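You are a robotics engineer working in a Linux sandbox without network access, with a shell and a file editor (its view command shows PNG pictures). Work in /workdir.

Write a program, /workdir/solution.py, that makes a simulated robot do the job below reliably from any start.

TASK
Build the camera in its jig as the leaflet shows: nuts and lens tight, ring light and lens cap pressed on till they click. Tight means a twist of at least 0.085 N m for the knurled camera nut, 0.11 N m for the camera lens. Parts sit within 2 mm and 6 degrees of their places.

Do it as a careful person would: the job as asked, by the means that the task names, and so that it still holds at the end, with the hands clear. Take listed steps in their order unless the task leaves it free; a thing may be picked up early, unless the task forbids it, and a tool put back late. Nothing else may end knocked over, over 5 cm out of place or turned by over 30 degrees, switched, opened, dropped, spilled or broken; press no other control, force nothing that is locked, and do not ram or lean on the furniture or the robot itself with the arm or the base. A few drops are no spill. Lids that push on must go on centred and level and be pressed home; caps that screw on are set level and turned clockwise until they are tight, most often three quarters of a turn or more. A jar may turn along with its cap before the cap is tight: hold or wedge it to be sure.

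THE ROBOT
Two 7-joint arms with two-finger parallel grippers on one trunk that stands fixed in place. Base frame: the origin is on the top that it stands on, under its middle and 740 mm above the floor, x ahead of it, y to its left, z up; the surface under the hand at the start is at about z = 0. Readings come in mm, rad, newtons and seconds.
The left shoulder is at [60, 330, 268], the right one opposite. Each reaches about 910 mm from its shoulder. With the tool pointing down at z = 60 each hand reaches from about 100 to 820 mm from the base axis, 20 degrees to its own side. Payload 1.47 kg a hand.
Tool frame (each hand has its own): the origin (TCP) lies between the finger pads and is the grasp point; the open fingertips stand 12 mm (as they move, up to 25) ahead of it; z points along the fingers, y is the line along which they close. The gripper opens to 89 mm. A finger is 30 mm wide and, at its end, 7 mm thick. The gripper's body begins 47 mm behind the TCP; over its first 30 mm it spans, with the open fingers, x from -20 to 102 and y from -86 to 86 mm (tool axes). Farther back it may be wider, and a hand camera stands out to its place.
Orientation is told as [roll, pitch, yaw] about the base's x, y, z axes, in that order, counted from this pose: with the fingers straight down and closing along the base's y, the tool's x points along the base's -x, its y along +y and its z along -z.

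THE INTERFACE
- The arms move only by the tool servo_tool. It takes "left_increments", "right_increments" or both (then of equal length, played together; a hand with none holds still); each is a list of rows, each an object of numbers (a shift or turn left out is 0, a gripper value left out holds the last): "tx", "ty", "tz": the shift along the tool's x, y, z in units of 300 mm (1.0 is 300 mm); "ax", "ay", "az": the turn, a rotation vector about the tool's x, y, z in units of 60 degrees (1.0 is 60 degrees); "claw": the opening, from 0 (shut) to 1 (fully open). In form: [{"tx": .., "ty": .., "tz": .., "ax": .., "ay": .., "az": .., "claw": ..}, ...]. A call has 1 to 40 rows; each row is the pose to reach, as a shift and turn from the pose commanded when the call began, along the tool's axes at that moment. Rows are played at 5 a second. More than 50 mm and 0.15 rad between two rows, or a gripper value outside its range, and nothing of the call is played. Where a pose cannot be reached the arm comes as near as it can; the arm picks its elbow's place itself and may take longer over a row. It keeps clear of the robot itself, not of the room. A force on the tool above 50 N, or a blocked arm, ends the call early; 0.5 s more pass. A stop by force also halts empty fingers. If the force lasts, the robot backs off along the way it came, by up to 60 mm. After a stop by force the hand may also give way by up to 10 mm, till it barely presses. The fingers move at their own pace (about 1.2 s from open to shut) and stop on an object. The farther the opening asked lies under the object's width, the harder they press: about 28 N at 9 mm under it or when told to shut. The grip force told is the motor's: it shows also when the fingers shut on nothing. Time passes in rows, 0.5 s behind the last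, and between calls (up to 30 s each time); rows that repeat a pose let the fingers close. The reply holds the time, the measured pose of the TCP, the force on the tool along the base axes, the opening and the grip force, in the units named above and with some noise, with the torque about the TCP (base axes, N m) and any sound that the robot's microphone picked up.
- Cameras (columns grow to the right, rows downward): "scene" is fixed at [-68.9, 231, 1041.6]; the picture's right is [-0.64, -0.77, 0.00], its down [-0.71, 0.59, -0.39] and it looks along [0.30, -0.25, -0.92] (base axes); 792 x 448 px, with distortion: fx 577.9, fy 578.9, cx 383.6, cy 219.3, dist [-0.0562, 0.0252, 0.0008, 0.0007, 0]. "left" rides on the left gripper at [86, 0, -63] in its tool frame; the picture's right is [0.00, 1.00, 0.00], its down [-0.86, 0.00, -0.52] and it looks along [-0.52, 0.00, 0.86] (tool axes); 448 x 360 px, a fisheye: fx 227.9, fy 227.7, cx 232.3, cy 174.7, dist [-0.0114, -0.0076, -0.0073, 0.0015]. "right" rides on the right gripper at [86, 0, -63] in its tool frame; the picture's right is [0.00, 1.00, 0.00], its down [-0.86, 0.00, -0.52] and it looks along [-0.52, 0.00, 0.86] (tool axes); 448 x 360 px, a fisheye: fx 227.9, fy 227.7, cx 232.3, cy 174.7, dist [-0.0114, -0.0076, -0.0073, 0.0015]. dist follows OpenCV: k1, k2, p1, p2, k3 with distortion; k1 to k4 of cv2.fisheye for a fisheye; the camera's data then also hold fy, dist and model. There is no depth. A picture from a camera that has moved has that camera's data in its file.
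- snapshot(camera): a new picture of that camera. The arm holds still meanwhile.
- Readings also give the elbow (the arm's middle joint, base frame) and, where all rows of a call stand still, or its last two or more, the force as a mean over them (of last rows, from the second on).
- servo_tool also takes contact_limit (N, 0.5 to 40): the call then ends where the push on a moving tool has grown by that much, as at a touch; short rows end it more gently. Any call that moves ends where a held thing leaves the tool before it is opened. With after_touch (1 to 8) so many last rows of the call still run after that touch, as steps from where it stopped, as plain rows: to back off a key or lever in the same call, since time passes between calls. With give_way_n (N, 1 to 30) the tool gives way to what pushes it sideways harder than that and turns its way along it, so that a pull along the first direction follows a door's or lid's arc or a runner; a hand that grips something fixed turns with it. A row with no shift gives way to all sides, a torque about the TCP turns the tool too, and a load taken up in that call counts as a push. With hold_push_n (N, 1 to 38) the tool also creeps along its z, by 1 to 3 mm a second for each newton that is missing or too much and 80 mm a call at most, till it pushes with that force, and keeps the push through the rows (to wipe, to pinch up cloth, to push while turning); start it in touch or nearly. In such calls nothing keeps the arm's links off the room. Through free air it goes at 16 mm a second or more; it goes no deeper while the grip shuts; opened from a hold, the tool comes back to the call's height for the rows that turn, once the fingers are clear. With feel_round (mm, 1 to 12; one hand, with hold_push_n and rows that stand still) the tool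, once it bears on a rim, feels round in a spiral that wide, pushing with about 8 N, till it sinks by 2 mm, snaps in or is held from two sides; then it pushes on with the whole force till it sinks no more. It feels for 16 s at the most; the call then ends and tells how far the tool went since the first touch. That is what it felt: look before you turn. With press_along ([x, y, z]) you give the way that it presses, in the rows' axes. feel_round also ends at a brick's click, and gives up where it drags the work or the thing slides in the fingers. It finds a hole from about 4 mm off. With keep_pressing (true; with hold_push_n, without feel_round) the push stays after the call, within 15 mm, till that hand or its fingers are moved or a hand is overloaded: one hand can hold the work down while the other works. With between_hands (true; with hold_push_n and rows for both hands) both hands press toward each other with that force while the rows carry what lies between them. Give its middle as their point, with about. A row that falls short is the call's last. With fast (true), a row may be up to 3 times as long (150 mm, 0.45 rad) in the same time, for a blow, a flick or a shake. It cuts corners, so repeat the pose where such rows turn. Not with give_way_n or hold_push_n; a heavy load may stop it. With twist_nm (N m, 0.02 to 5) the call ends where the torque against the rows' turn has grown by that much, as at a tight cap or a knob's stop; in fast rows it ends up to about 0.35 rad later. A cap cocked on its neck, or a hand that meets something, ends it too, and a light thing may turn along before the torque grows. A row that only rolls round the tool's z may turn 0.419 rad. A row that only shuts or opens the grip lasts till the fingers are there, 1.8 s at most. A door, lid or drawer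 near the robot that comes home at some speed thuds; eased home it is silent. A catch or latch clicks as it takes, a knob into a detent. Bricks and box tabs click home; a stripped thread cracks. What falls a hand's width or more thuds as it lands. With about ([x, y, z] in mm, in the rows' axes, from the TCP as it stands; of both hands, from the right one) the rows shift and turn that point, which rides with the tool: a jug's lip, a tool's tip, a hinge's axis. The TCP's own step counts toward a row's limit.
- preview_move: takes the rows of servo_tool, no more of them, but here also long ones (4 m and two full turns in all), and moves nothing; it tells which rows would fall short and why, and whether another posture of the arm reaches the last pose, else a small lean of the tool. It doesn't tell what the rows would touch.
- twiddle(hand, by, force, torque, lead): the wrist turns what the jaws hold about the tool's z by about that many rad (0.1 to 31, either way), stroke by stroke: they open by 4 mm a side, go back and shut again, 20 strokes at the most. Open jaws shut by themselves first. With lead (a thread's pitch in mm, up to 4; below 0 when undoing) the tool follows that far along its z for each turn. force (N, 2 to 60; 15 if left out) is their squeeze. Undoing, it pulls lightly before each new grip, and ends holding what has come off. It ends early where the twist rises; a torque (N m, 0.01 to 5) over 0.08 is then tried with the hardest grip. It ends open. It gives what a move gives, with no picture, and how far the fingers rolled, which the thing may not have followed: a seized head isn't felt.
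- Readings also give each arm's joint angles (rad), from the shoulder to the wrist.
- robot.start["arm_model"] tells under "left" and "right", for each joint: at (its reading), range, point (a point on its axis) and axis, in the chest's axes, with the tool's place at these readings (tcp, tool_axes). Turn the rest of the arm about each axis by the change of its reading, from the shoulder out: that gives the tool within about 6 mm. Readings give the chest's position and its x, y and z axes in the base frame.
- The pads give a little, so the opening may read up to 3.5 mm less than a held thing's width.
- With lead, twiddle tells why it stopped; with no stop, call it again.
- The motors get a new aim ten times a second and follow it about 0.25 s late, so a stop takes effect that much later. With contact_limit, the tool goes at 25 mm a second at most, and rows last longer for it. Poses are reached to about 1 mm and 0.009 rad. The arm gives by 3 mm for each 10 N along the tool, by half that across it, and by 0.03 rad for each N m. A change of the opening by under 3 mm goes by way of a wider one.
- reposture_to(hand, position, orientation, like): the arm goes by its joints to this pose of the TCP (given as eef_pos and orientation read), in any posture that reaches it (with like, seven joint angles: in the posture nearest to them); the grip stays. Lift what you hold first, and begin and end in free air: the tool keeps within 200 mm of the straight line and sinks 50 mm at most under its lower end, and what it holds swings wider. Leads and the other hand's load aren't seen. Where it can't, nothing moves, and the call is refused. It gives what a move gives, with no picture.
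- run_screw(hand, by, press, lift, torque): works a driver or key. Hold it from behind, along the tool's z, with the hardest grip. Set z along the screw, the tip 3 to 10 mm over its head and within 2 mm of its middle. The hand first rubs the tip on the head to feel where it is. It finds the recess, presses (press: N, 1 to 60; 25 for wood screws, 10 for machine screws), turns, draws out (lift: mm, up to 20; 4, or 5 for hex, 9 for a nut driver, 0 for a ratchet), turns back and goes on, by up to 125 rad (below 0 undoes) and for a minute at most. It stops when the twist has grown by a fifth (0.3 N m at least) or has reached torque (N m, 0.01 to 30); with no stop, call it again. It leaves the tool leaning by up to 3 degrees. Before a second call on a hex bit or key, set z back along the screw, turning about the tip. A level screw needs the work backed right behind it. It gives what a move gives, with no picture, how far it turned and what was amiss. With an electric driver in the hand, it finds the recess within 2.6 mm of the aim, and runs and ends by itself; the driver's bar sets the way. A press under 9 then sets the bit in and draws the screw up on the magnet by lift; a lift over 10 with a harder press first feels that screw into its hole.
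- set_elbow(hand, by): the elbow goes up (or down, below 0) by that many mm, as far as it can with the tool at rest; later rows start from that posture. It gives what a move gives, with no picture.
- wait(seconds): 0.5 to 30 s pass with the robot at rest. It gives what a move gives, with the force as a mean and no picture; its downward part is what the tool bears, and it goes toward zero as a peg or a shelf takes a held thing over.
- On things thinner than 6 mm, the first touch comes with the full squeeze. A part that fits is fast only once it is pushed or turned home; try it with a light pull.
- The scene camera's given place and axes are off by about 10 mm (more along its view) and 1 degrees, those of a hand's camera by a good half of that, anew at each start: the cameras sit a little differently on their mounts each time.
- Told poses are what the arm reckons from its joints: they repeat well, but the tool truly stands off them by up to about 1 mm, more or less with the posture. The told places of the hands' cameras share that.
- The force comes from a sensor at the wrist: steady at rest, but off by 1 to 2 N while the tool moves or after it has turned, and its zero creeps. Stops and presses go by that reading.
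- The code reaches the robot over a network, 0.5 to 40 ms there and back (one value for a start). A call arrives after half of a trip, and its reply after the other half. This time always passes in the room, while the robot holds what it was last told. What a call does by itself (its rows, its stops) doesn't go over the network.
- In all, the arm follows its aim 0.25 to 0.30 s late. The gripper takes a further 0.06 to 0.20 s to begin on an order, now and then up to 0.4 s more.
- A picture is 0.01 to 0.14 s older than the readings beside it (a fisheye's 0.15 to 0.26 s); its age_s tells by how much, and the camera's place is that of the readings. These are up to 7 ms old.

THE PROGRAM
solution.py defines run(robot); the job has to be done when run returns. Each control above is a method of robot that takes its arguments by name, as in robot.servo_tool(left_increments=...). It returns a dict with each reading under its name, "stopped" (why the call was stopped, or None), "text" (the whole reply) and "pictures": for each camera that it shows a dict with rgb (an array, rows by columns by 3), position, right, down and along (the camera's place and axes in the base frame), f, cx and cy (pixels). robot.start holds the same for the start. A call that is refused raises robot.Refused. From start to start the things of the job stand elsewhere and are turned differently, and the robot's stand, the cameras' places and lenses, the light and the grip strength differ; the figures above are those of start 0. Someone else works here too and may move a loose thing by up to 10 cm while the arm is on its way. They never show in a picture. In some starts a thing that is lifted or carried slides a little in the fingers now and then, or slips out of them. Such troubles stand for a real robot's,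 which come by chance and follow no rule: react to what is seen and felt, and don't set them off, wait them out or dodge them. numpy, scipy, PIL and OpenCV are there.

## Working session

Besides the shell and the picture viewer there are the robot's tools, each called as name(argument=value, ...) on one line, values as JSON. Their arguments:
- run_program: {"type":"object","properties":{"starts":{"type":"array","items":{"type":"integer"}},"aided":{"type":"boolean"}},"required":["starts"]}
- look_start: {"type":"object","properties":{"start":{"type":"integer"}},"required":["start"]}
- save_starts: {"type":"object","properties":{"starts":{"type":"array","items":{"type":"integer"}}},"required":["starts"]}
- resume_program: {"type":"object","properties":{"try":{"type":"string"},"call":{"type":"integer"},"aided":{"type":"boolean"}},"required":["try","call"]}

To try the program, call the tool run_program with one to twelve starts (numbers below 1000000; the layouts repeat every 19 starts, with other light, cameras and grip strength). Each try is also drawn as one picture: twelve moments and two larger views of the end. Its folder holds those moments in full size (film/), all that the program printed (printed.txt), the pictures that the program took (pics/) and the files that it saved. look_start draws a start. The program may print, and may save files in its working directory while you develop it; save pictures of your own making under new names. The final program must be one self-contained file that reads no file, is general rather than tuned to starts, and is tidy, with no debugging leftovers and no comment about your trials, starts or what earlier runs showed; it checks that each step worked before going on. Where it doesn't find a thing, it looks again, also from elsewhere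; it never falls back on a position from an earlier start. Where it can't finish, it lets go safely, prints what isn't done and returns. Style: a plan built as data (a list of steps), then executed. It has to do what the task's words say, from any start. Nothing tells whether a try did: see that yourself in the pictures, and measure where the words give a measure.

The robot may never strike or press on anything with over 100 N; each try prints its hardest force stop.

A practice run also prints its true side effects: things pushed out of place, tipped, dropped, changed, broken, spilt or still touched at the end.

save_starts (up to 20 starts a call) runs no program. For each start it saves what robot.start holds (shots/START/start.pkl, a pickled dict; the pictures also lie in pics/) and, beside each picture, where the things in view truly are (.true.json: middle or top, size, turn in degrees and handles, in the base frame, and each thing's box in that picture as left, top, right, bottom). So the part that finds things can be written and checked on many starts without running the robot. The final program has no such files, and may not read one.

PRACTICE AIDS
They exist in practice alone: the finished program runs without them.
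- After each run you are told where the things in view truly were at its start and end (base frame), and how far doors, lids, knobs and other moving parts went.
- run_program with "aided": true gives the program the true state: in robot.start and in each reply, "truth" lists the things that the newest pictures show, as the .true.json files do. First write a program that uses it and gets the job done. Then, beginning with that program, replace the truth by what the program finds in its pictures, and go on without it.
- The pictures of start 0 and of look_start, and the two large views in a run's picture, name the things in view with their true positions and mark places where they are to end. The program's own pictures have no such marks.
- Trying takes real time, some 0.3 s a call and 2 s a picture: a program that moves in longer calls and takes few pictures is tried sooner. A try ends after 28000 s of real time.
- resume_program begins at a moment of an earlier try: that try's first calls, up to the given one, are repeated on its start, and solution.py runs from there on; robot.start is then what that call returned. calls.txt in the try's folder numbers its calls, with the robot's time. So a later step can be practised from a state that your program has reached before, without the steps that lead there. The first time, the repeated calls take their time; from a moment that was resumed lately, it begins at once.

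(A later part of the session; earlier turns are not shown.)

```bash
cd /workdir/dev/src; cat 40_hand.py 50_calib.py 60_grasp.py
```

```text
# ---------------------------------------------------------------- the arms

PARKED = (0.9, 400.0, 340.0)  # where an idle hand waits: bearing to its own side, distance, height
PARKED_JOINTS = [-0.9, -0.2, 0.0, 1.8, 0.0, 1.5, 0.0]


class Link:
    """The robot, with the newest readings that it gave and the clicks that it has heard."""

    def __init__(self, robot):
        self.robot, self.readings, self.clicks = robot, robot.start, 0

    def call(self, control, **arguments):
        try:
            reply = getattr(self.robot, control)(**arguments)
        except self.robot.Refused as refusal:
            raise Setback(f'{control} was refused: {refusal}') from refusal
        if 'left_eef_pos' in reply:
            self.readings = reply
        self.clicks += bool(re.search(r'heard:.*(snap|click)', reply['text']))
        return reply


class Hand:
    def __init__(self, link, side):
        self.link, self.side = link, side
        self.sign = 1 if side == 'left' else -1
        self.shoulder = np.array(link.readings['chest position']) + link.robot.start['arm_model'][side]['point'][0]
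        self.aim = self.pose      # the pose last commanded, which rows count from
        self.mount = np.zeros(6)  # how its camera sits off the nominal place
        self.jig = None           # the jig's pose as this arm measures it
        self.load = None          # the thing that it holds, posed in the tool frame

    def reading(self, name):
        return np.array(self.link.readings[f'{self.side}_{name}'], float)

    @property
    def pose(self):
        pose = frame(self.reading('eef_pos'))
        pose[:3, :3] = Rotation.from_euler('xyz', self.reading('orientation')).as_matrix()
        return pose @ DOWN

    @property
    def gap(self):
        return float(self.reading('finger_gap'))

    def holds(self, part):
        return -4 < self.gap - part.grip.width < 2 and self.reading('grasp_force') > 5

    def look(self):
        picture = self.link.call('snapshot', camera=self.side)['pictures'][self.side]
        return View(picture, self.pose, self.gap, self.mount)

    def polar(self, pose):
        """A pose as the joints see it: bearing and distance from the shoulder, height, wrist winding, lean."""
        level = pose @ DOWN
        yaw = heading(level)
        x, y, _ = pose[:3, 3] - self.shoulder
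        bearing = math.atan2(y, x)
        return np.array([bearing, math.hypot(x, y), pose[2, 3], (yaw - bearing) % (2 * math.pi),
                         *turn_of(level @ spin(-yaw))[:2]])

    def from_polar(self, bearing, distance, height, winding=math.pi, tilt_x=0.0, tilt_y=0.0):
        place = self.shoulder[:2] + distance * np.array([math.cos(bearing), math.sin(bearing)])
        return frame((*place, height), (tilt_x, tilt_y, 0)) @ spin(bearing + winding) @ DOWN

    def over(self, place, gap):
        """The pose with the wrist unwound and the fingertips, set to this gap, at the place."""
        bearing, distance, height = self.polar(frame(place))[:3]
        return self.from_polar(bearing, distance, height + fingertip(gap))

    def strain(self, pose):
        """How awkward a pose is for the arm; infinite where it is plainly out of reach."""
        wrist = apply(pose, -247 * Z)
        near = min(norm((wrist - self.shoulder * [1, side, 1])[:2]) for side in (1, -1))
        far, winding = norm(wrist - self.shoulder), abs(self.polar(pose)[3] - math.pi)
        if near < 185 or far > 700 or norm(wrist[:2]) < 90 or winding > 2.6:
            return math.inf
        cramp = max(0, 260 - near) / 60 + max(0, 180 - norm(wrist[:2])) / 60 + max(0, far - 450) / 400
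        return lean(pose @ DOWN) + (winding / 2.4) ** 3 + cramp

    def arc(self, start, end):
        """Poses on a sweep round the shoulder that keeps the wrist within its range."""
        first, last = self.polar(start), self.polar(end)
        change = last - first
        length = norm(change[:3] * [max(first[1], last[1]), 1, 1])
        turn = abs(change[0] + change[3]) + norm(change[4:])
        count = max(1, math.ceil(max(length / 32, turn / 0.135)))
        return [self.from_polar(*(first + change * k / count)) for k in range(1, count + 1)]

    def route(self, start, end, relief, load):
        """Up, round the shoulder and down again; on a long way high enough for a part in an unknown place."""
        room, floor = (25, 62) if norm((end - start)[:2, 3]) > 70 else (8, 0)
        level = max(pose[2, 3] + relief.headroom(pose, load, room, floor) for pose in [start] + self.arc(start, end))
        up, over = (shift(z=max(0, level - pose[2, 3])) @ pose for pose in (start, end))
        return between(start, up, 22, 0.13) + [up] + self.arc(up, over) + [over] + between(over, end, 22, 0.13)

    def rows(self, poses, gap=None):
        rows = []
        for pose in poses:
            step = inv(self.aim) @ pose
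            values = [*(step[:3, 3] / 300), *(turn_of(step) / math.radians(60))]
            row = dict(zip(('tx', 'ty', 'tz', 'ax', 'ay', 'az'), map(float, values)))
            if gap is not None:
                row['claw'] = float(np.clip(gap / OPEN, 0, 1))
            rows.append(row)
        return {f'{self.side}_increments': rows}

    def reaches(self, *ways):
        """Whether the arm can go along these lists of poses, one after the other."""
        stride = math.ceil(sum(map(len, ways)) / (40 - len(ways)))
        poses = [pose for way in ways for pose in way[::-stride][::-1]]
        try:
            return 'fall short' not in self.link.call('preview_move', **self.rows(poses))['text']
        except Setback:
            return False

    def play(self, poses, gap=None, **options):
        """Goes through the poses; gives why it was stopped, if it was."""
        for first in range(0, len(poses), 40):
            batch = poses[first:first + 40]
            reply = self.link.call('servo_tool', **self.rows(batch, gap), **options)
            short = 'out of reach' in reply['text']
            self.aim = self.pose if short or reply['stopped'] or 'hold_push_n' in options else batch[-1]
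            if short:
                raise Setback(f'the {self.side} arm fell short')
            if reply['stopped']:
                return reply['stopped']
        return None

    def follow(self, poses, gap=None):
        """Goes through the poses in free air."""
        stopped = self.play([*poses, poses[-1]], gap)
        error = inv(self.aim) @ self.pose
        if norm(error[:3, 3]) > 2.5 or norm(turn_of(error)) > 0.02:
            self.aim = self.pose
        if stopped:
            raise Setback(f'the {self.side} arm was stopped: {stopped}')

    def move(self, pose, step=22.0):
        self.follow(between(self.aim, pose, step, 0.13))

    def rise(self, height, step=15.0):
        self.move(shift(z=height) @ self.aim, step)

    def settle(self, pose, within=0.3):
        """Goes to the pose and nudges the tool till it reads so, the play in the joints notwithstanding."""
        self.move(pose, 8)
        for gain in (0.9, 0.6, 0.4, 0.3, 0.3):
            move, turn = (pose - self.pose)[:3, 3], turn_of(pose @ inv(self.pose))
            if norm(move * [1, 1, 0.4]) < within and norm(turn) < 0.006:
                break
            aim = frame(turn=gain * turn) @ self.aim
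            aim[:3, 3] = self.aim[:3, 3] + gain * move
            self.move(aim)

    def lower(self, height, limit, step):
        """Goes straight down to this height, or till it is resisted twice at the same spot."""
        start, stops = self.aim, [math.inf]
        while len(stops) < 7:
            end = shift(z=height - start[2, 3]) @ start
            if not self.play([*between(self.aim, end, step, 0.1), end], contact_limit=limit):
                break
            stops.append(self.pose[2, 3])
            if stops[-1] > stops[-2] - 0.7 or stops[-1] < height + 2:
                break
            self.rise(1.5)

    def push(self, force, **options):
        """Presses straight down with this force."""
        down = (self.aim[:3, :3].T @ -Z).tolist()
        self.play([self.aim] * 10, hold_push_n=force, press_along=down, **options)

    def set_gap(self, gap):
        self.play([self.aim] * 3, gap)

    def twiddle(self, angle, pitch, torque):
        """Screws on what lies between the fingers; gives how far they turned and whether the twist stopped them."""
        text = self.link.call('twiddle', hand=self.side, by=angle, force=18, torque=torque, lead=pitch)['text']
        self.aim = self.pose
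        rolled = re.search(r'rolled: *(-?[\d.]+)', text)
        return float(rolled[1]) if rolled else 0.0, 'twist at the wrist rose' in text

    def park(self, relief):
        """Takes the empty hand to its own side, high up, with the elbow up and the wrist unwound."""
        pose = self.from_polar(self.sign * PARKED[0], *PARKED[1:])
        if relief and norm((pose - self.aim)[:3, 3]) > 5:
            self.follow(self.route(self.aim, pose, relief, None))
        if norm((pose - self.aim)[:3, 3]) > 5 or np.abs(self.reading('joint angles')[[2, 4, 6]]).max() > 0.3:
            self.rise(max(0, PARKED[2] - self.aim[2, 3]), 25)
            self.link.call('reposture_to', hand=self.side, position=pose[:3, 3].tolist(),
                           orientation=[0.0, 0.0, heading(pose @ DOWN)], like=PARKED_JOINTS)
            self.aim = self.pose


# ---------------------------------------------------------------- calibrating on the jig

def find_jig(views, others):
    """The jig's rough pose, or None. Each view is taken by itself, as the cameras are not calibrated yet."""
    for place, _ in Overhead(views, others).spots(JIG)[:4]:
        fits = [locate([view], JIG, place, others) for view in nearest_views(views, place, others, 3)]
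        fits = [fit for fit in fits if fit[1] > 0.35]
        if len(fits) > 1:
            best, _ = max(fits, key=lambda fit: fit[1])
            return frame(np.mean([pose[:3, 3] for pose, _ in fits], 0)) @ spin(wrap(heading(best), math.pi))
    return None


def calibration_poses(hand, jig):
    """Poses over the jig that differ enough to tell the camera's seat from the jig's place."""
    over = jig[:3, 3] + 108 * Z
    bearing = hand.polar(upright(over, 0))[0]
    poses = []
    for quarter in (1, 2, 3):
        centred = upright(over, bearing + hand.sign * quarter * math.pi / 2)
        poses += [centred, centred @ shift(x=-55)]
        if quarter == 2:
            poses += [frame(over) @ spin(tilt, centred[:3, 0]) @ frame(-over) @ centred @ shift(-15, 40 * tilt, -20)
                      for tilt in (0.35, -0.35)]
    return poses


def calibrate(views, jig):
    """The camera's mount and the jig's pose, from views of the bare jig."""
    mount, places = np.zeros(6), []
    for view in views:
        view.remount(mount)
        found, _ = search([view], JIG.solids, [jig], (27, 27, 12), 3.0)
        found, _ = search([view], JIG.solids, [found @ spin(a) for a in (-0.04, 0, 0.04)], (3, 3, 5), 1.0)
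        places.append(found[:3, 3])
    # Each view finds the jig off its true place by the camera's shift, turned with the tool.
    terms = np.vstack([np.c_[np.eye(3), -view.tool[:3, :3]] for view in views] + [10 * np.eye(6)[2]])
    seen, weights = np.r_[np.ravel(places), 0], np.ones(len(terms))
    for _ in range(6):
        answer = np.linalg.lstsq(terms * weights[:, None], seen * weights, rcond=None)[0]
        weights = 1 / np.sqrt(1 + ((terms @ answer - seen) / 1.5) ** 2)
    for view in views:
        view.remount(np.r_[answer[3:], 0, 0, 0])
    jig = frame(answer[:3]) @ spin(heading(jig))
    jig, match = align(views, JIG.solids, jig, [3, 3, 0.3, 1e-4, 1e-4, 0.05, 3, 3, 3, 0.02, 0.02, 0.02], (6, 4, 3, 2, 2, 2))
    return views[0].mount, jig, match


# ---------------------------------------------------------------- choosing a grasp

PITCHES = (0.0, 0.2, -0.2, 0.35, -0.35, 0.5, -0.5, 0.65, -0.65, 0.8, -0.8, 1.0, -1.0, 1.2, -1.2)
# A part's way from its 'source' pose to its 'goal' pose; 'grasp' is the tool's pose in the part's frame.
Move = namedtuple('Move', 'cost hand source grasp goal')


@lru_cache
def grasps(part, pitch, lying):
    """Tool poses in the part's frame, pitched so far off its axis, each with its cost; the firmest first."""
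    grip, found = part.grip, []
    middle, length = (grip.low + grip.high) / 2, grip.high - grip.low
    line = np.linspace(grip.low, grip.high, 31)[:, None] * Z
    for aside, deeper in itertools.product((0, -5, 5, -9, 9, -12, 12), (0, -2.5, 2.5, -5, 5, -8)):
        tips = shift(z=middle) @ spin(pitch, Y) @ shift(aside, 0, grip.bite - middle - deeper)
        tips[2, 3] = max(tips[2, 3], grip.floor + PAD * abs(math.sin(pitch)))
        if lying:  # the pads' lower corners go down to just above the ground
            tips[0, 3] = np.sign(pitch) * (PAD * math.cos(pitch) - min(part.radius - 1.6, 8))
        across, _, up = apply(inv(tips), line).T
        contact = length * np.mean((np.abs(across) < 14) & (up > min(0.5, length / 4)) & (up < 30))
        tool = tips @ shift(z=fingertip(grip.width)) @ DOWN
        if contact >= min(3.5, length) and apply(inv(tool), part.outline)[:, 2].min() > -42:
            found.append(((abs(aside) + abs(deeper)) / 12 + 2 / max(contact, 4), tool))
    return sorted(found, key=lambda entry: entry[0])


def moves(hands, thing, relief, pitches, goals):
    """Ways to take the thing to one of the goals (cost, pose) that leave room for the hand, the easiest first."""
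    part, grounded = thing.part, relief.grounded(thing)
    sources = [grounded, grounded @ shift(z=part.height) @ spin(math.pi, X)][:part.ends if thing.lying else 1]
    width, directions, found = part.grip.width, [], []
    for hand, source, pitch, way in itertools.product(hands, sources, pitches, range(part.grip.ways)):
        turn, choices = spin(2 * math.pi * way / part.grip.ways), grasps(part, pitch, thing.lying)
        if choices and abs((source @ turn)[2, 1]) < (0.15 if thing.lying else 0.5):
            directions.append((hand.strain(source @ turn @ choices[0][1]), hand, source, turn, choices))
    for strain, hand, source, turn, choices in sorted(directions, key=lambda entry: entry[0]):
        if strain == math.inf or len(found) >= 60:
            break
        for cost, grasp in ((cost, turn @ grasp) for cost, grasp in choices):
            cost += strain + relief.crowding(source @ grasp, width)
            ends = [] if cost == math.inf else [(extra + hand.strain(goal @ grasp), goal) for extra, goal in goals]
            best = Move(math.inf, hand, source, grasp, None)
            for extra, goal in sorted(ends, key=lambda entry: entry[0]):
                if cost + extra < best.cost:
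                    total = cost + extra + relief.crowding(goal @ grasp, width)
                    best = best._replace(cost=total, goal=goal) if total < best.cost else best
            if best.goal is not None:
                found.append(best)
                break
    return sorted(found, key=lambda move: move.cost)


def seats(step, jig, thing):
    """The poses, each with its cost, in which a part can be let go on the build. It keeps facing as it does."""
    part, height = step.part, step.seat + (step.finish.travel if isinstance(step.finish, Thread) else 0)
    if part.sides:
        facing = heading(inv(jig) @ thing.pose)
        return [(0.0, jig @ shift(*step.at, height) @ spin(facing - wrap(facing, 2 * math.pi / part.sides)))]
    heights = [(0.0, height)] + [(1.0, step.entry - 11)] * (thing.lying and step.entry - 11 > height)
    return [(cost, jig @ shift(*step.at, z) @ spin(k * math.pi / 12)) for cost, z in heights for k in range(24)]


def rests(hands, thing, relief):
    """Poses, each with its cost, in which a part can be stood on free ground that is easy to reach."""
    def cost(spot):
        return min(hand.strain(hand.over(spot, OPEN)) for hand in hands) + norm(spot - thing.middle) / 500

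    spots = []
    for spot in sorted(relief.free_spots(1.2 * thing.part.radius + 30), key=cost):
        if len(spots) < 3 and all(norm(spot - other) > 60 for other in [thing.middle, *spots]):
            spots.append(spot)
    return [(cost(spot), frame(spot) @ spin(k * math.pi / 6)) for spot in spots for k in range(12)]
```

```bash
cd /workdir/dev/src; cat -n 70_build.py; cat ../trace.py ../lg.py ../hl.sh ../sq.sh ../ed.py
```

```text
     1	# ---------------------------------------------------------------- building
     2	
     3	# Where each hand looks over the table from: bearing to its own side, and distance from its shoulder.
     4	LOOKOUTS = ((0.9, 280), (0.3, 280), (-0.4, 280), (-1.0, 280), (-1.1, 440), (-0.7, 440), (-0.3, 440), (0.15, 440),
     5	            (0.6, 440))
     6	WINDINGS = (math.pi, math.pi + 0.9, math.pi - 0.9)  # how the wrist is turned for a first, second and third look
     7	TRIES = 6
     8	
     9	
    10	class Builder:
    11	    def __init__(self, robot):
    12	        self.link = Link(robot)
    13	        self.hands = [Hand(self.link, side) for side in ('left', 'right')]
    14	        self.bench = Bench([hand.shoulder for hand in self.hands])
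    15	        self.relief = None
    16	        self.waiting = [step.part for step in PLAN]  # the parts that are not built in yet
    17	        self.failed = []                             # the grasps tried in this step: hand, tool pose
    18	
    19	    def travel(self, hand, pose):
    20	        self.make_way(hand)
    21	        hand.follow(hand.route(hand.aim, pose, self.relief, hand.load))
    22	
    23	    def make_way(self, hand):
    24	        for other in self.hands:
    25	            if other is not hand:
    26	                other.park(self.relief)
    27	
    28	    def survey(self, winding):
    29	        """Pictures of the whole table, with the hand that took each."""
    30	        views = []
    31	        for hand in self.hands:
    32	            self.make_way(hand)
    33	            hand.park(self.relief)
    34	            hand.set_gap(OPEN)
    35	            for bearing, distance in LOOKOUTS:
    36	                way = hand.arc(hand.aim, hand.from_polar(hand.sign * bearing, distance, 320, winding))
    37	                with suppress(Setback):
    38	                    hand.follow(way)
    39	                views.append((hand, hand.look()))
    40	        return views
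    41	
    42	    def chart(self, views):
    43	        for hand, view in views:
    44	            view.remount(hand.mount)
    45	        self.bench.chart([view for _, view in views], self.waiting)
    46	        self.relief = Relief(self.bench)
    47	
    48	    def get_bearings(self):
    49	        """Finds the jig, learns from it how the cameras sit, and then finds all else."""
    50	        for winding in WINDINGS:
    51	            views = self.survey(winding)
    52	            jig = find_jig([view for _, view in views], self.bench.robot)
    53	            if jig is not None:
    54	                break
    55	        else:
    56	            raise Setback('the jig was not found')
    57	        self.bench.jig = Thing(JIG, jig)
    58	        self.bench.find_furniture([view for _, view in views])
    59	        self.relief = Relief(self.bench)
    60	        for hand in self.hands[::-1]:
    61	            close_ups = []
    62	            for pose in calibration_poses(hand, jig):
    63	                self.travel(hand, pose)
    64	                close_ups.append(hand.look())
    65	            hand.mount, hand.jig, match = calibrate(close_ups, jig)
    66	            if match < 0.35:
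    67	                raise Setback(f'the {hand.side} camera could not be calibrated')
    68	        self.bench.jig.pose = frame(np.mean([hand.jig[:3, 3] for hand in self.hands], 0) * [1, 1, 0]) @ spin(heading(hand.jig))
    69	        self.chart(views)
    70	
    71	    def close_views(self, hand, pose):
    72	        """Two views of what lies under the hand at this pose; the hand stays over it, as low as is safe."""
    73	        hover = shift(z=self.relief.headroom(pose, hand.load, 9)) @ pose
    74	        aside = frame(15 * Z - 50 * hover[:3, 0] * [1, 1, 0]) @ hover
    75	        aside = shift(z=max(0, self.relief.headroom(aside, hand.load, 9))) @ aside
    76	        self.make_way(hand)
    77	        if not hand.reaches(hand.route(hand.aim, aside, self.relief, hand.load)):
    78	            aside = shift(z=60) @ hover
    79	        views = []
    80	        for stop in (aside, hover):
    81	            self.travel(hand, stop)
    82	            views.append(hand.look())
    83	        return views
    84	
    85	    def choose(self, thing, step):
    86	        """The way to take the thing, and whether it leads to its seat or only to a better place to take it from."""
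    87	        relief = Relief(self.bench, thing)
    88	        to_seat, to_rest = seats(step, self.bench.jig.pose, thing), rests(self.hands, thing, relief)
    89	        for pitches, goals in ((PITCHES[:1], to_seat), (PITCHES, to_rest), (PITCHES, to_seat)):
    90	            found = moves(self.hands, thing, relief, pitches, goals)
    91	            for move in sorted(found, key=lambda move: move.cost + self.distrust(move))[:30]:
    92	                hand, start, end = move.hand, move.source @ move.grasp, move.goal @ move.grasp
    93	                self.make_way(hand)
    94	                if hand.reaches(hand.route(hand.aim, start, self.relief, None),
    95	                                hand.route(start, end, relief, Thing(thing.part, inv(move.grasp)))):
    96	                    return move, goals is to_seat
    97	        raise Setback(f'no way was found to take the {thing.part.name}')
    98	
    99	    def distrust(self, move):
   100	        tool = move.source @ move.grasp
   101	        return sum(2.0 for hand, tried in self.failed if hand is move.hand and norm(turn_of(inv(tried) @ tool)) < 0.5)
   102	
   103	    def spot(self, part):
   104	        """The nearest loose part of this kind; it is looked for from elsewhere if none is known."""
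   105	        for winding in (*WINDINGS[1:], None):
   106	            things = [thing for thing in self.bench.loose if thing.part is part]
   107	            if things:
   108	                return min(things, key=lambda thing: norm(thing.middle - self.bench.jig.middle))
   109	            if winding:
   110	                self.chart(self.survey(winding))
   111	        raise Setback(f'the {part.name} was not found')
   112	
   113	    def measure(self, hand, thing, grasp):
   114	        """Measures the thing from close by; gives whether the grasp still suits it."""
   115	        self.make_way(hand)
   116	        if hand.gap < OPEN - 3:
   117	            hand.set_gap(OPEN)
   118	        views, others = self.close_views(hand, thing.pose @ grasp), self.bench.besides(thing)
   119	        pose, match = refine(views, thing.part, thing.pose, 5, others)
   120	        if match < 0.55:
   121	            pose, match = max((pose, match), locate(views, thing.part, thing.middle * [1, 1, 0], others), key=lambda fit: fit[1])
   122	        if match < 0.45:
   123	            self.bench.duds.append(thing.middle)
   124	            raise Setback(f'the {thing.part.name} is not where it was seen')
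   125	        turned = norm(turn_of(inv(thing.pose) @ pose))
   126	        thing.pose = pose
   127	        self.relief, without = Relief(self.bench), Relief(self.bench, thing)
   128	        return turned < 0.3 and without.crowding(without.grounded(thing) @ grasp, thing.part.grip.width) < math.inf
   129	
   130	    def pick_up(self, hand, thing, grasp):
   131	        part, tool = thing.part, thing.pose @ grasp
   132	        self.failed.append((hand, tool))
   133	        hand.set_gap(part.grip.width + PLAY)
   134	        hand.move(shift(z=hand.aim[2, 3] - tool[2, 3]) @ tool)
   135	        hand.lower(tool[2, 3], 8, 5)
   136	        if hand.pose[2, 3] > tool[2, 3] + 2.5:
   137	            raise Setback(f'the fingers met something on their way to the {part.name}')
   138	        hand.settle(tool, 0.6)
   139	        hand.set_gap(0)
   140	        held = inv(grasp)
   141	        held[[0, 2], 3] = (inv(hand.pose) @ thing.pose)[[0, 2], 3]
   142	        if not hand.holds(part):
   143	            raise Setback(f'the fingers did not close on the {part.name}')
   144	        hand.load = Thing(part, held)
   145	        self.bench.loose.remove(thing)
   146	        self.relief = Relief(self.bench)
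   147	        hand.rise(15, 4)
   148	
   149	    def let_go(self, hand):
   150	        """Opens the fingers a little; gives the thing as it then stands."""
   151	        thing = Thing(hand.load.part, hand.pose @ hand.load.pose)
   152	        hand.set_gap(thing.part.grip.width + PLAY)
   153	        hand.load = None
   154	        return thing
   155	
   156	    def withdraw(self, hand):
   157	        """Raises the empty hand clear of all things and opens it."""
   158	        self.relief = Relief(self.bench)
   159	        hand.rise(max(5, self.relief.headroom(hand.aim, None, 9)))
   160	        hand.set_gap(OPEN)
   161	
   162	    def put_down(self, hand, goal):
   163	        tool = goal @ inv(hand.load.pose)
   164	        self.travel(hand, shift(z=12) @ tool)
   165	        hand.lower(tool[2, 3] - 4, 5, 2)
   166	        thing = self.let_go(hand)
   167	        thing.pose = goal
   168	        self.bench.loose.append(thing)
   169	        self.withdraw(hand)
   170	
   171	    def fetch(self, step):
   172	        """Takes up the step's part, if need be by way of a better place; gives the move that brings it to its seat."""
   173	        thing = self.spot(step.part)
   174	        for _ in range(5):
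   175	            move, direct = self.choose(thing, step)
   176	            thing.pose = move.source
   177	            if self.measure(move.hand, thing, move.grasp):
   178	                self.pick_up(move.hand, thing, move.grasp)
   179	                if direct:
   180	                    return move
   181	                self.put_down(move.hand, move.goal)
   182	                thing = self.bench.loose[-1]
   183	        raise Setback(f'the {step.part.name} could not be taken up')
   184	
   185	    def check_load(self, hand, view):
   186	        """Checks that the load is still held as it was gripped."""
   187	        load = hand.load
   188	        if not hand.holds(load.part):
   189	            raise Setback(f'the {load.part.name} slipped out of the fingers')
   190	        expected, solids = view.tool @ load.pose, load.part.solids
   191	        pose, match = align([view], solids, expected, [1, 1, 1, 0.03, 0.03, 0.03], (4, 3, 2, 2))
   192	        sight = expected[:3, 3] - view.eye
   193	        if match < 0.35 or norm(np.cross((pose - expected)[:3, 3], sight)) > 1.1 * norm(sight):
   194	            raise Setback(f'the {load.part.name} slid in the fingers')
   195	
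   196	    def measure_build(self, hand, views):
   197	        """How the build, which has some play in its nest, stands off its place on the chart, as this arm sees it."""
   198	        solids = [solid._replace(edges='') if solid in NEST else solid for solid in self.bench.jig.part.solids]
   199	        others = [Thing(hand.load.part, view.tool @ hand.load.pose) for view in views] if hand.load else []
   200	        pose, match = align(views, solids, hand.jig, [1, 1, 0.2, 1e-4, 1e-4, 0.02], (4, 3, 2, 2), others)
   201	        return (pose if match > 0.2 else hand.jig) @ inv(self.bench.jig.pose)
   202	
   203	    def insert(self, step, move):
   204	        """Brings the held part down to its seat and lets go; gives how the build stands off the chart."""
   205	        hand, depth = move.hand, step.entry - move.goal[2, 3]
   206	        for _ in range(3):
   207	            views = self.close_views(hand, move.goal @ move.grasp)
   208	            self.check_load(hand, views[-1])
   209	            offset = self.measure_build(hand, views)
   210	            tool = offset @ move.goal @ inv(hand.load.pose)
   211	            home = tool[2, 3] + min(3.5, depth / 2)
   212	            hand.settle(shift(z=depth + 2.5) @ tool)
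   213	            hand.lower(tool[2, 3] - 2, 6, 2)
   214	            if hand.pose[2, 3] > home:
   215	                hand.push(10, feel_round=3)
   216	                hand.lower(tool[2, 3] - 2, 6, 2)
   217	            if hand.pose[2, 3] <= home:
   218	                self.let_go(hand)
   219	                return offset
   220	        raise Setback(f'the {step.part.name} would not go on')
   221	
   222	    def screw(self, hand, step, seat):
   223	        """Turns the part down its thread till it is tight, and proves that by a second try."""
   224	        thread, width = step.finish, step.part.grip.width
   225	        needed, turned, stops = 2 * math.pi * thread.travel / thread.pitch, 0.0, 0
   226	        while stops < 2:
   227	            if turned > needed + 40:
   228	                raise Setback(f'the {step.part.name} turns without getting tight')
   229	            height = thread.bite + thread.travel * max(0, 1 - turned / needed)
   230	            tool = hand.over(apply(seat, height * Z), width)
   231	            if not turned and not stops:
   232	                self.travel(hand, shift(z=self.relief.headroom(tool, None, 6)) @ tool)
   233	                hand.set_gap(width + PLAY)
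   234	                hand.lower(tool[2, 3], 8, 5)
   235	            hand.follow(hand.arc(hand.aim, tool))
   236	            hand.settle(tool, 0.6)
   237	            angle, tight = hand.twiddle(12.0, thread.pitch, thread.tight * (1.45 if turned < needed + 12 else 1.2))
   238	            turned, stops = turned + angle, (stops * (angle < 0.6) + 1) * tight
   239	        hand.set_gap(width + PLAY)
   240	        self.withdraw(hand)
   241	        if turned < needed / 2:
   242	            raise Setback(f'the {step.part.name} seized above its seat')
   243	
   244	    def press(self, hand, step, seat, clicks):
   245	        """Presses on the part with the fingertips, harder each time, till it has clicked."""
   246	        tool = hand.over(apply(seat, step.part.height * Z), step.finish.gap)
   247	        self.travel(hand, shift(z=self.relief.headroom(tool, None, 6)) @ tool)
   248	        hand.set_gap(step.finish.gap)
   249	        hand.lower(tool[2, 3] - 2, 6, 3)
   250	        for force in (16, 26, 36):
   251	            hand.push(force)
   252	            if self.link.clicks > clicks:
   253	                break
   254	        hand.play([shift(z=8) @ hand.aim] * 2)
   255	        self.withdraw(hand)
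   256	        if self.link.clicks == clicks:
   257	            raise Setback(f'the {step.part.name} did not click')
   258	
   259	    def inspect(self, hand, part, pose, others):
   260	        """Checks that the part is seen where it belongs, if need be also from the other side."""
   261	        for _ in range(2):
   262	            seen, match = align([hand.look()], part.solids, pose, [1, 1, 0.5, 0.02, 0.02, 0.02], (4, 3, 2, 2), others)
   263	            if match > 0.3 and norm((seen - pose)[:3, 3]) < 2:
   264	                return
   265	            bearing, distance, height, winding = hand.polar(hand.aim)[:4]
   266	            self.travel(hand, hand.from_polar(bearing, distance, height + 20, winding + math.copysign(2, math.pi - winding)))
   267	        raise Setback(f'the {part.name} is not seen in its place')
   268	
   269	    def recover(self):
   270	        """Frees the hands; gives whether a part was still held and now stands in a known place."""
   271	        rested = False
   272	        for hand in self.hands:
   273	            if hand.load and hand.holds(hand.load.part):
   274	                self.rest_load(hand)
   275	                rested = True
   276	            elif hand.load or hand.gap < OPEN - 3:
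   277	                hand.load = None
   278	                hand.set_gap(min(OPEN, hand.gap + PLAY))
   279	                self.withdraw(hand)
   280	        return rested
   281	
   282	    def rest_load(self, hand):
   283	        load = hand.load
   284	        goals = rests([hand], Thing(load.part, hand.pose @ load.pose), self.relief)
   285	        costs = [cost + hand.strain(goal @ inv(load.pose)) + self.relief.crowding(goal @ inv(load.pose), load.part.grip.width)
   286	                 for cost, goal in goals]
   287	        for index in np.argsort(costs)[:12]:
   288	            goal = goals[index][1]
   289	            if costs[index] < math.inf and hand.reaches(hand.route(hand.aim, goal @ inv(load.pose), self.relief, load)):
   290	                return self.put_down(hand, goal)
   291	        raise Setback(f'there is no place to put the {load.part.name} down')
   292	
   293	    def carry_out(self, step):
   294	        self.failed, self.bench.duds, clicks = [], [], self.link.clicks
   295	        for attempt in range(TRIES):
   296	            try:
   297	                move = self.fetch(step)
   298	                hand, offset = move.hand, self.insert(step, move)
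   299	                break
   300	            except Setback as setback:
   301	                if attempt == TRIES - 1:
   302	                    raise
   303	                print(f'Trying again: {setback}.')
   304	                if not self.recover():
   305	                    self.chart(self.survey(WINDINGS[0]))
   306	        jig = self.bench.jig
   307	        below, seat = jig.part, offset @ jig.pose @ shift(*step.at, step.seat)
   308	        jig.part = replace(below, solids=below.solids + moved(step.part.solids, *step.at, step.seat))
   309	        self.waiting.remove(step.part)
   310	        self.withdraw(hand)
   311	        if isinstance(step.finish, Thread):
   312	            self.screw(hand, step, seat)
   313	        elif isinstance(step.finish, Click) and self.link.clicks == clicks:
   314	            self.press(hand, step, seat, clicks)
   315	        facing = spin(heading(inv(jig.pose) @ move.goal))
   316	        self.inspect(hand, step.part, seat @ facing, [Thing(below, offset @ jig.pose)])
   317	
   318	    def finish(self):
   319	        if self.relief:
   320	            self.recover()
   321	        for hand in self.hands:
   322	            hand.park(self.relief)
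   323	
   324	
   325	def run(robot):
   326	    builder, done = Builder(robot), 0
   327	    try:
   328	        builder.get_bearings()
   329	        for step in PLAN:
   330	            builder.carry_out(step)
   331	            done += 1
   332	    except Setback as setback:
   333	        print(f'Stopped: {setback}. Not done: {", ".join(step.part.name for step in PLAN[done:])}.')
   334	    else:
   335	        print('The camera is built.')
   336	    with suppress(Setback):
   337	        builder.finish()


# ---- dev tracing (never part of the final program)
import pickle, time, functools, traceback, sys, io
np.set_printoptions(precision=2, suppress=True, linewidth=220)
_T = open('trace.txt', 'w'); _S = dict(n=0, link=None, depth=0); LOG = []; STATES = {}
def p6(T): return np.r_[T[:3, 3], np.degrees(turn_of(T))]
def tr(*a):
    t = _S['link'].readings['t'] if _S['link'] else 0
    print(f'[{_S["n"]} {t:.0f}s]' + ' ' * _S['depth'], *a, file=_T, flush=True)
def extra(rep): return ' | '.join(l for l in rep['text'].split('\n') if l and not l.startswith(('t:', 'left_', 'right_', 'chest ', 'left joints', 'right joints')))[:400]
TRUTH = {}
_call = Link.call
def call(self, control, **a):
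    _S['link'] = self
    try:
        rep = _call(self, control, **a)
    except Setback as e:
        tr('REFUSED', control, str(e)[:300]); raise
    _S['n'] += control != 'preview_move' or PREVIEW_COUNTS
    side = a.get('hand') or a.get('camera') or ('left' if 'left_increments' in a else 'right')
    if rep.get('truth'):
        things = rep['truth']['things'] if isinstance(rep['truth'], dict) else rep['truth']
        TRUTH['last'] = things
    if control == 'snapshot': return rep
    opts = {k: v for k, v in a.items() if not k.endswith('increments') and k not in ('hand', 'press_along', 'like')}
    n = len(a.get(side + '_increments', []))
    if control == 'preview_move':
        tr('.preview', side[0], n, rep['text'][:260].replace('\n', ' | ')); return rep
    r = self.readings
    tr('.' + control[:5], side[0], n, opts or '', np.array(r[side + '_eef_pos']), np.array(r[side + '_orientation']), 'F', np.array(r[side + '_force']), 'gap', r[side + '_finger_gap'], r[side + '_grasp_force'], extra(rep))
    return rep
PREVIEW_COUNTS = True
Link.call = call
_look = Hand.look
def look(self):
    v = _look(self); v.n = _S['n']
    LOG.append(dict(n=v.n, side=self.side, centre=v.centre, focal=v.focal, warp=v.warp, tool=v.tool, gap=v.gap, mount=v.mount, truth=TRUTH.get('last'),
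                    load=self.load and (self.load.part.name, self.load.pose)))
    return v
Hand.look = look
def show(x):
    if isinstance(x, np.ndarray): return str(p6(x)) if x.shape == (4, 4) else str(x) if x.size < 10 else f'arr{x.shape}'
    if isinstance(x, Thing): return f'{x.part.name}@{p6(x.pose)}'
    if isinstance(x, Part): return x.name
    if isinstance(x, Hand): return x.side
    if isinstance(x, View): return f'v{getattr(x, "n", "?")}'
    if isinstance(x, Step): return f'<{x.part.name}{x.at}>'
    if isinstance(x, Solid): return 's'
    if isinstance(x, Move): return f'Move({x.cost:.1f} {x.hand.side} grasp{p6(x.grasp @ DOWN)} goal{p6(x.goal)})'
    if isinstance(x, (list, tuple)): return '(' + ' '.join(show(e) for e in x) + ')' if len(x) < 6 else f'#{len(x)}'
    if isinstance(x, float): return f'{x:.2f}'
    return '' if isinstance(x, (Builder, Bench, Relief)) else str(x)
def traced(f, name, enter=True):
    @functools.wraps(f)
    def g(*a, **k):
        if enter: tr('>' + name, *[show(x) for x in a])
        _S['depth'] += 1; t0 = time.process_time()
        try: r = f(*a, **k)
        except Setback as e:
            _S['depth'] -= 1; tr('!' + name, e); raise
        _S['depth'] -= 1; dt = time.process_time() - t0
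        if r is not None or not enter: tr('<' + name, show(r), f'{dt:.0f}s' if dt > 1 else '')
        return r
    return g
for _n in [n for n, f in vars(Builder).items() if callable(f) and n not in ('__init__', 'travel', 'make_way', 'distrust', 'carry_out')]:
    setattr(Builder, _n, traced(getattr(Builder, _n), _n))
for _n in ('find_jig', 'calibrate', 'locate'): globals()[_n] = traced(globals()[_n], _n, False)
_align = align
def align(views, solids, pose, doubt, *a, **k):
    r = _align(views, solids, pose, doubt, *a, **k)
    if sys._getframe(1).f_code.co_name not in ('fit', 'sweep'):
        tr('align', show(views), 'from', p6(pose), 'to', p6(r[0]), 'd', (r[0] - pose)[:3, 3], 'match %.2f' % r[1])
    return r
_refine = refine
def refine(views, part, pose, *a, **k):
    r = _refine(views, part, pose, *a, **k)
    if sys._getframe(1).f_code.co_name != 'fit': tr('refine', show(views), part.name, 'from', p6(pose), 'to', p6(r[0]), 'match %.2f' % r[1])
    return r
_chart = Bench.chart
def chart(self, views, parts):
    _chart(self, views, parts)
    tr('chart', [getattr(v, 'n', 0) for v in views], 'clutter', len(self.clutter))
    for t in self.loose: tr('   ', show(t), 'mid', t.middle)
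Bench.chart = chart
PARTS = {p.name: p for p in globals().values() if isinstance(p, Part)}
def state_of(b):
    return dict(n=_S['n'], hands=[dict(aim=h.aim, mount=h.mount, jig=h.jig, shoulder=h.shoulder, load=h.load and (h.load.part.name, h.load.pose)) for h in b.hands], jig=b.bench.jig.pose,
                solids=[tuple(s) for s in b.bench.jig.part.solids], loose=[(t.part.name, t.pose.copy()) for t in b.bench.loose], clutter=b.bench.clutter, waiting=[p.name for p in b.waiting], readings={k: v for k, v in b.link.readings.items() if k not in ('pictures', 'truth')})
def dump(): pickle.dump(dict(views=LOG, states=STATES), open('log.pkl', 'wb'))
_carry = Builder.carry_out
def carry_out(self, step):
    k = next(i for i, s in enumerate(PLAN) if s is step)
    STATES[k] = state_of(self); dump(); tr('=' * 20, 'STEP', k, show(step))
    return _carry(self, step)
Builder.carry_out = carry_out
_run = run
def run(robot):
    t0 = time.time()
    try: _run(robot)
    except Exception: print(traceback.format_exc()[-900:]); tr(traceback.format_exc())
    finally: tr('real', round(time.time() - t0), 'cpu', round(time.process_time())); dump()
exec(open('/workdir/dev/off.py').read())
PARTS = {p.name: p for p in list(globals().values()) if isinstance(p, Part)}
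TRUE = {'shell':'camera shell','power board':'power board','sensor board':'sensor board','ring light':'ring light','lens cap':'lens cap','lens':'camera lens','infrared filter':'infrared filter','nut':'knurled camera nut','front plate':'front plate','spacer':'board spacer'}
class Run:
    def __init__(self, name):
        self.name = name; self.log = pickle.load(open(f'/workdir/runs/{name}/log.pkl', 'rb'))
        self.info = {d['n']: d for d in self.log['views']}; self.files = dict(zip(self.info, sorted((f for f in glob.glob(f'/workdir/runs/{name}/pics/*.png') if '/000_' not in f), key=lambda f: int(f.split('/')[-1].split('_')[0])))); self.trace = open(f'/workdir/runs/{name}/trace.txt').read()
    def rgb(self, n): return cv2.imread(self.files[n])[:, :, ::-1].copy()
    def mount(self, side): return [h['mount'] for h in self.log['states'][min(self.log['states'])]['hands']][side == 'right']
    def view(self, n):
        d = self.info[n]; v = as_view(dict(d, rgb=self.rgb(n), mount=self.mount(d['side']))); v.n = n; return v
    def truth(self, n, name, near):
        T = [t for t in self.info[n]['truth'] or [] if t['name'] == TRUE.get(name, name)]
        return min(T, key=lambda t: norm(np.array(t['centre']) - near)) if T else None
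#!/bin/bash
# high-level view of a trace
grep -E "STEP|\] *!|align|refine|<choose|twidd|heard|left the tool|REFUSED|out of reach|fall short|<measure |hold_push|Trace|Error|>recover" /workdir/runs/$1/trace.txt | sed -E 's/ from \[[^]]*\]//; s/ +/ /g; s/-?0\. /0 /g' | cut -c1-${2:-190}
#!/bin/bash
# sq.sh RUN FROM TO [width]: squeezed trace between two call numbers
awk -v a=$2 -v b=$3 '{n=substr($1,2)+0; if (n>=a && n<=b) print}' /workdir/runs/$1/trace.txt | grep -vE ">(close_views|check_load|measure_build|let_go|withdraw|spot|choose|fetch|measure|insert)|<(close_views|measure_build|insert|fetch|spot)|every row is in" | sed -E 's/ +/ /g; s/the force on the tool changed.*/FORCE/; s/-?0\. /0 /g; s/; the commanded pose.*//' | cut -c1-${4:-170}
def sub(f, a, b):
    p = '/workdir/dev/src/' + f; s = open(p).read(); assert s.count(a) == 1, (f, s.count(a), a); open(p, 'w').write(s.replace(a, b))
```

```bash
cd /workdir; ls runs | tail -30; cat dev/off.py dev/util.py; ls shots | head -30; ls shots/14 shots/14/pics; cat shots/14/pics/000_scene.true.json | head -c 3000
```

```text
012_start0
013_start0
014_start0
015_start0
016_start0
017_start0
018_start0
019_start0
020_start0
021_start0
022_start1
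022_start13
022_start14
022_start3
023_start4
023_start7
023_start9
024_start4
025_start0
025_start1
025_start10
025_start12
025_start13
025_start14
025_start16
025_start2
025_start3
025_start5
025_start6
025_start8
import pickle, json, time, sys, glob
import numpy as np
exec(''.join(open(f).read() for f in sorted(glob.glob('/workdir/dev/src/*.py'))))
from util import save, tile, up
np.set_printoptions(precision=2, suppress=True, linewidth=200)
def p6(T): return np.r_[T[:3, 3], np.degrees(turn_of(T))]
def as_view(d):
    v = View(dict(rgb=d['rgb'], cx=d['centre'][0], cy=d['centre'][1], f=d['focal'][0], fy=d['focal'][1], dist=d['warp'][3::-1]), d['tool'], d['gap'], d['mount'])
    v.info = d
    return v
def views(run, tag=None, side=None):
    return [as_view(d) for d in pickle.load(open(f'/workdir/runs/{run}/log.pkl', 'rb')) if (tag is None or d['tag'].startswith(tag)) and (side is None or d.get('side') == side)]
def truths(start):
    out = {}
    for f in glob.glob(f'/workdir/shots/{start % 19}/pics/*.true.json'):
        for t in json.load(open(f))['things']: out[t['name'], tuple(t['centre'])] = t
    return list(out.values())
def draw(v, things, s=2):
    im = up(v.image.clip(0, 255).astype(np.uint8), s)
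    for solids, pose in things:
        for p in shown_edges(v, solids, pose)[2]: im[int(np.clip((p[1] + .5) * s, 0, im.shape[0] - 1)), int(np.clip((p[0] + .5) * s, 0, im.shape[1] - 1))] = (255, 0, 255)
    return im
def mosaic(V, z=5, res=1.5):
    x, y = np.meshgrid(np.arange(700, -100, -res), np.arange(650, -650, -res), indexing='ij')
    P = np.stack([x, y, 0 * x + z], -1); L = []
    for v in V:
        im = v.sample(v.project(P)); seen = v.sees(P[::4, ::4].reshape(-1, 3)).reshape(P[::4, ::4].shape[:2])
        seen = cv2.resize(seen.astype(np.uint8), P.shape[1::-1]) > 0
        d = norm(P - v.eye, axis=-1); d[~seen] = 1e9; L.append((im, d))
    k = np.argmin([d for _, d in L], 0)
    return np.take_along_axis(np.array([im for im, _ in L]), k[None, ..., None], 0)[0].clip(0, 255).astype(np.uint8), sum((d < 520).astype(int) for _, d in L)
import json, glob, cv2, numpy as np
def load(path):
    d = json.load(open(path[:-4] + '.json'))
    d['rgb'] = cv2.imread(path)[:, :, ::-1].copy()
    for k in ('position', 'right', 'down', 'along', 'dist'): d[k] = np.array(d[k], float)
    return d
def proj(pic, P):
    P = np.asarray(P, float) - pic['position']
    x, y, z = P @ pic['right'], P @ pic['down'], P @ pic['along']
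    k = pic['dist']
    if pic['model'] == 'fisheye':
        r = np.hypot(x, y) + 1e-9; t = np.arctan2(r, z); t2 = t * t
        s = t * (1 + t2 * (k[0] + t2 * (k[1] + t2 * (k[2] + t2 * k[3])))) / r
        return np.stack([pic['cx'] + pic['f'] * x * s, pic['cy'] + pic['fy'] * y * s], -1)
    x, y = x / z, y / z; r2 = x * x + y * y; s = 1 + r2 * (k[0] + r2 * (k[1] + r2 * k[4]))
    return np.stack([pic['cx'] + pic['f'] * (x * s + 2 * k[2] * x * y + k[3] * (r2 + 2 * x * x)), pic['cy'] + pic['fy'] * (y * s + k[2] * (r2 + 2 * y * y) + 2 * k[3] * x * y)], -1)
def plane(pic, o, u, v, w, h, res):
    a, b = np.meshgrid((np.arange(int(w / res)) + .5) * res - w / 2, (np.arange(int(h / res)) + .5) * res - h / 2)
    uv = proj(pic, np.asarray(o, float) + a[..., None] * np.asarray(u, float) + b[..., None] * np.asarray(v, float)).astype(np.float32)
    return cv2.remap(pic['rgb'], uv[..., 0], uv[..., 1], cv2.INTER_CUBIC)
def save(name, im): cv2.imwrite('/workdir/pics/' + name + '.png', np.ascontiguousarray(im[:, :, ::-1]) if im.ndim == 3 else im)
def tile(ims, n):
    h = max(i.shape[0] for i in ims); w = max(i.shape[1] for i in ims)
    ims = [np.pad(i, ((0, h - i.shape[0]), (0, w - i.shape[1]), (0, 0))) for i in ims]
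    while len(ims) % n: ims.append(np.zeros_like(ims[0]))
    return np.vstack([np.hstack(ims[i:i + n]) for i in range(0, len(ims), n)])
def up(im, s): return cv2.resize(im, None, fx=s, fy=s, interpolation=cv2.INTER_CUBIC)
0
1
10
11
12
13
14
15
16
17
18
2
3
4
5
6
7
8
9
shots/14:
pics
start.pkl

shots/14/pics:
000_left.json
000_left.png
000_left.true.json
000_right.json
000_right.png
000_right.true.json
000_scene.json
000_scene.png
000_scene.true.json
{"time_s": 0.0, "things": [{"name": "power board", "centre": [417.0, 129.0, 21.0], "size": [48.0, 48.0, 12.0], "yaw": -90.0, "tilt": 0, "foot_top_z": [15.0, 27.0], "box": [280, 308, 323, 339]}, {"name": "board spacer", "centre": [459.0, 206.0, 8.0], "size": [12.0, 11.0, 16.0], "yaw": 166.0, "tilt": 0, "foot_top_z": [0.0, 16.0], "box": [247, 347, 256, 360]}, {"name": "board spacer", "centre": [383.0, 223.0, 8.0], "size": [12.0, 11.0, 16.0], "yaw": -125.0, "tilt": 0, "foot_top_z": [0.0, 16.0], "box": [286, 372, 295, 386]}, {"name": "sensor board", "centre": [417.0, 41.0, 18.0], "size": [48.0, 48.0, 6.0], "yaw": -90.0, "tilt": 0, "foot_top_z": [15.0, 21.0], "box": [308, 274, 347, 301]}, {"name": "camera shell", "centre": [343.0, 85.0, 22.0], "size": [58.0, 58.0, 34.0], "yaw": -90.0, "tilt": 0, "foot_top_z": [5.0, 39.0], "box": [331, 291, 380, 341]}, {"name": "front plate", "centre": [409.0, -466.0, 7.0], "size": [58.0, 58.0, 13.0], "yaw": -46.0, "tilt": 0, "foot_top_z": [0.0, 13.0], "box": [413, 151, 445, 167]}, {"name": "infrared filter", "centre": [256.0, -181.0, 6.0], "size": [20.0, 20.0, 12.0], "yaw": 19.0, "tilt": 0, "foot_top_z": [0.0, 12.0], "box": [452, 235, 463, 246]}, {"name": "knurled camera nut", "centre": [401.0, -253.0, 13.0], "size": [14.0, 14.0, 15.0], "yaw": -155.0, "tilt": 0, "foot_top_z": [5.0, 20.0], "box":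 [397, 197, 404, 207]}, {"name": "knurled camera nut", "centre": [460.0, -100.0, 8.0], "size": [14.0, 14.0, 15.0], "yaw": 108.0, "tilt": 0, "foot_top_z": [0.0, 15.0], "box": [339, 233, 346, 244]}, {"name": "camera lens", "centre": [396.0, -330.0, 30.0], "size": [33.0, 33.0, 50.0], "yaw": 35.0, "tilt": 0, "foot_top_z": [5.0, 55.0], "box": [407, 165, 423, 191]}, {"name": "ring light", "centre": [252.0, -484.0, 6.0], "size": [54.0, 53.0, 12.0], "yaw": 19.0, "tilt": 0, "foot_top_z": [0.0, 12.0], "box": [484, 159, 508, 175]}, {"name": "lens cap", "centre": [332.0, -433.0, 6.0], "size": [32.0, 32.0, 12.0], "yaw": 104.0, "tilt": 0, "foot_top_z": [0.0, 12.0], "box": [450, 165, 463, 174]}, {"name": "camera back", "centre": [355.0, -120.0, 47.0], "size": [58.0, 58.0, 62.0], "yaw": -90.0, "tilt": 0, "foot_top_z": [16.0, 78.0], "box": [377, 207, 418, 252]}, {"name": "camera optics tray", "centre": [355.0, -325.0, 8.0], "size": [184.0, 230.0, 15.0], "yaw": -90.0, "tilt": 0, "foot_top_z": [0.0, 15.0], "box": [367, 162, 495, 229]}, {"name": "camera leaflet", "centre": [605.0, -152.0, 133.0], "size": [420.0, 193.0, 265.0], "yaw": -94.0, "tilt": 0, "foot_top_z": [0.0, 265.0], "box": [168, 70, 379, 286]}, {"name": "camera jig", "centre": [355.0, -120.0, 11.0], "size": [136.0, 110.0, 22.0], "yaw": -90.0, "tilt": 0, "foot_top_z": [0.0, 22.0], "box": [356, 217, 436, 277]}]}
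```

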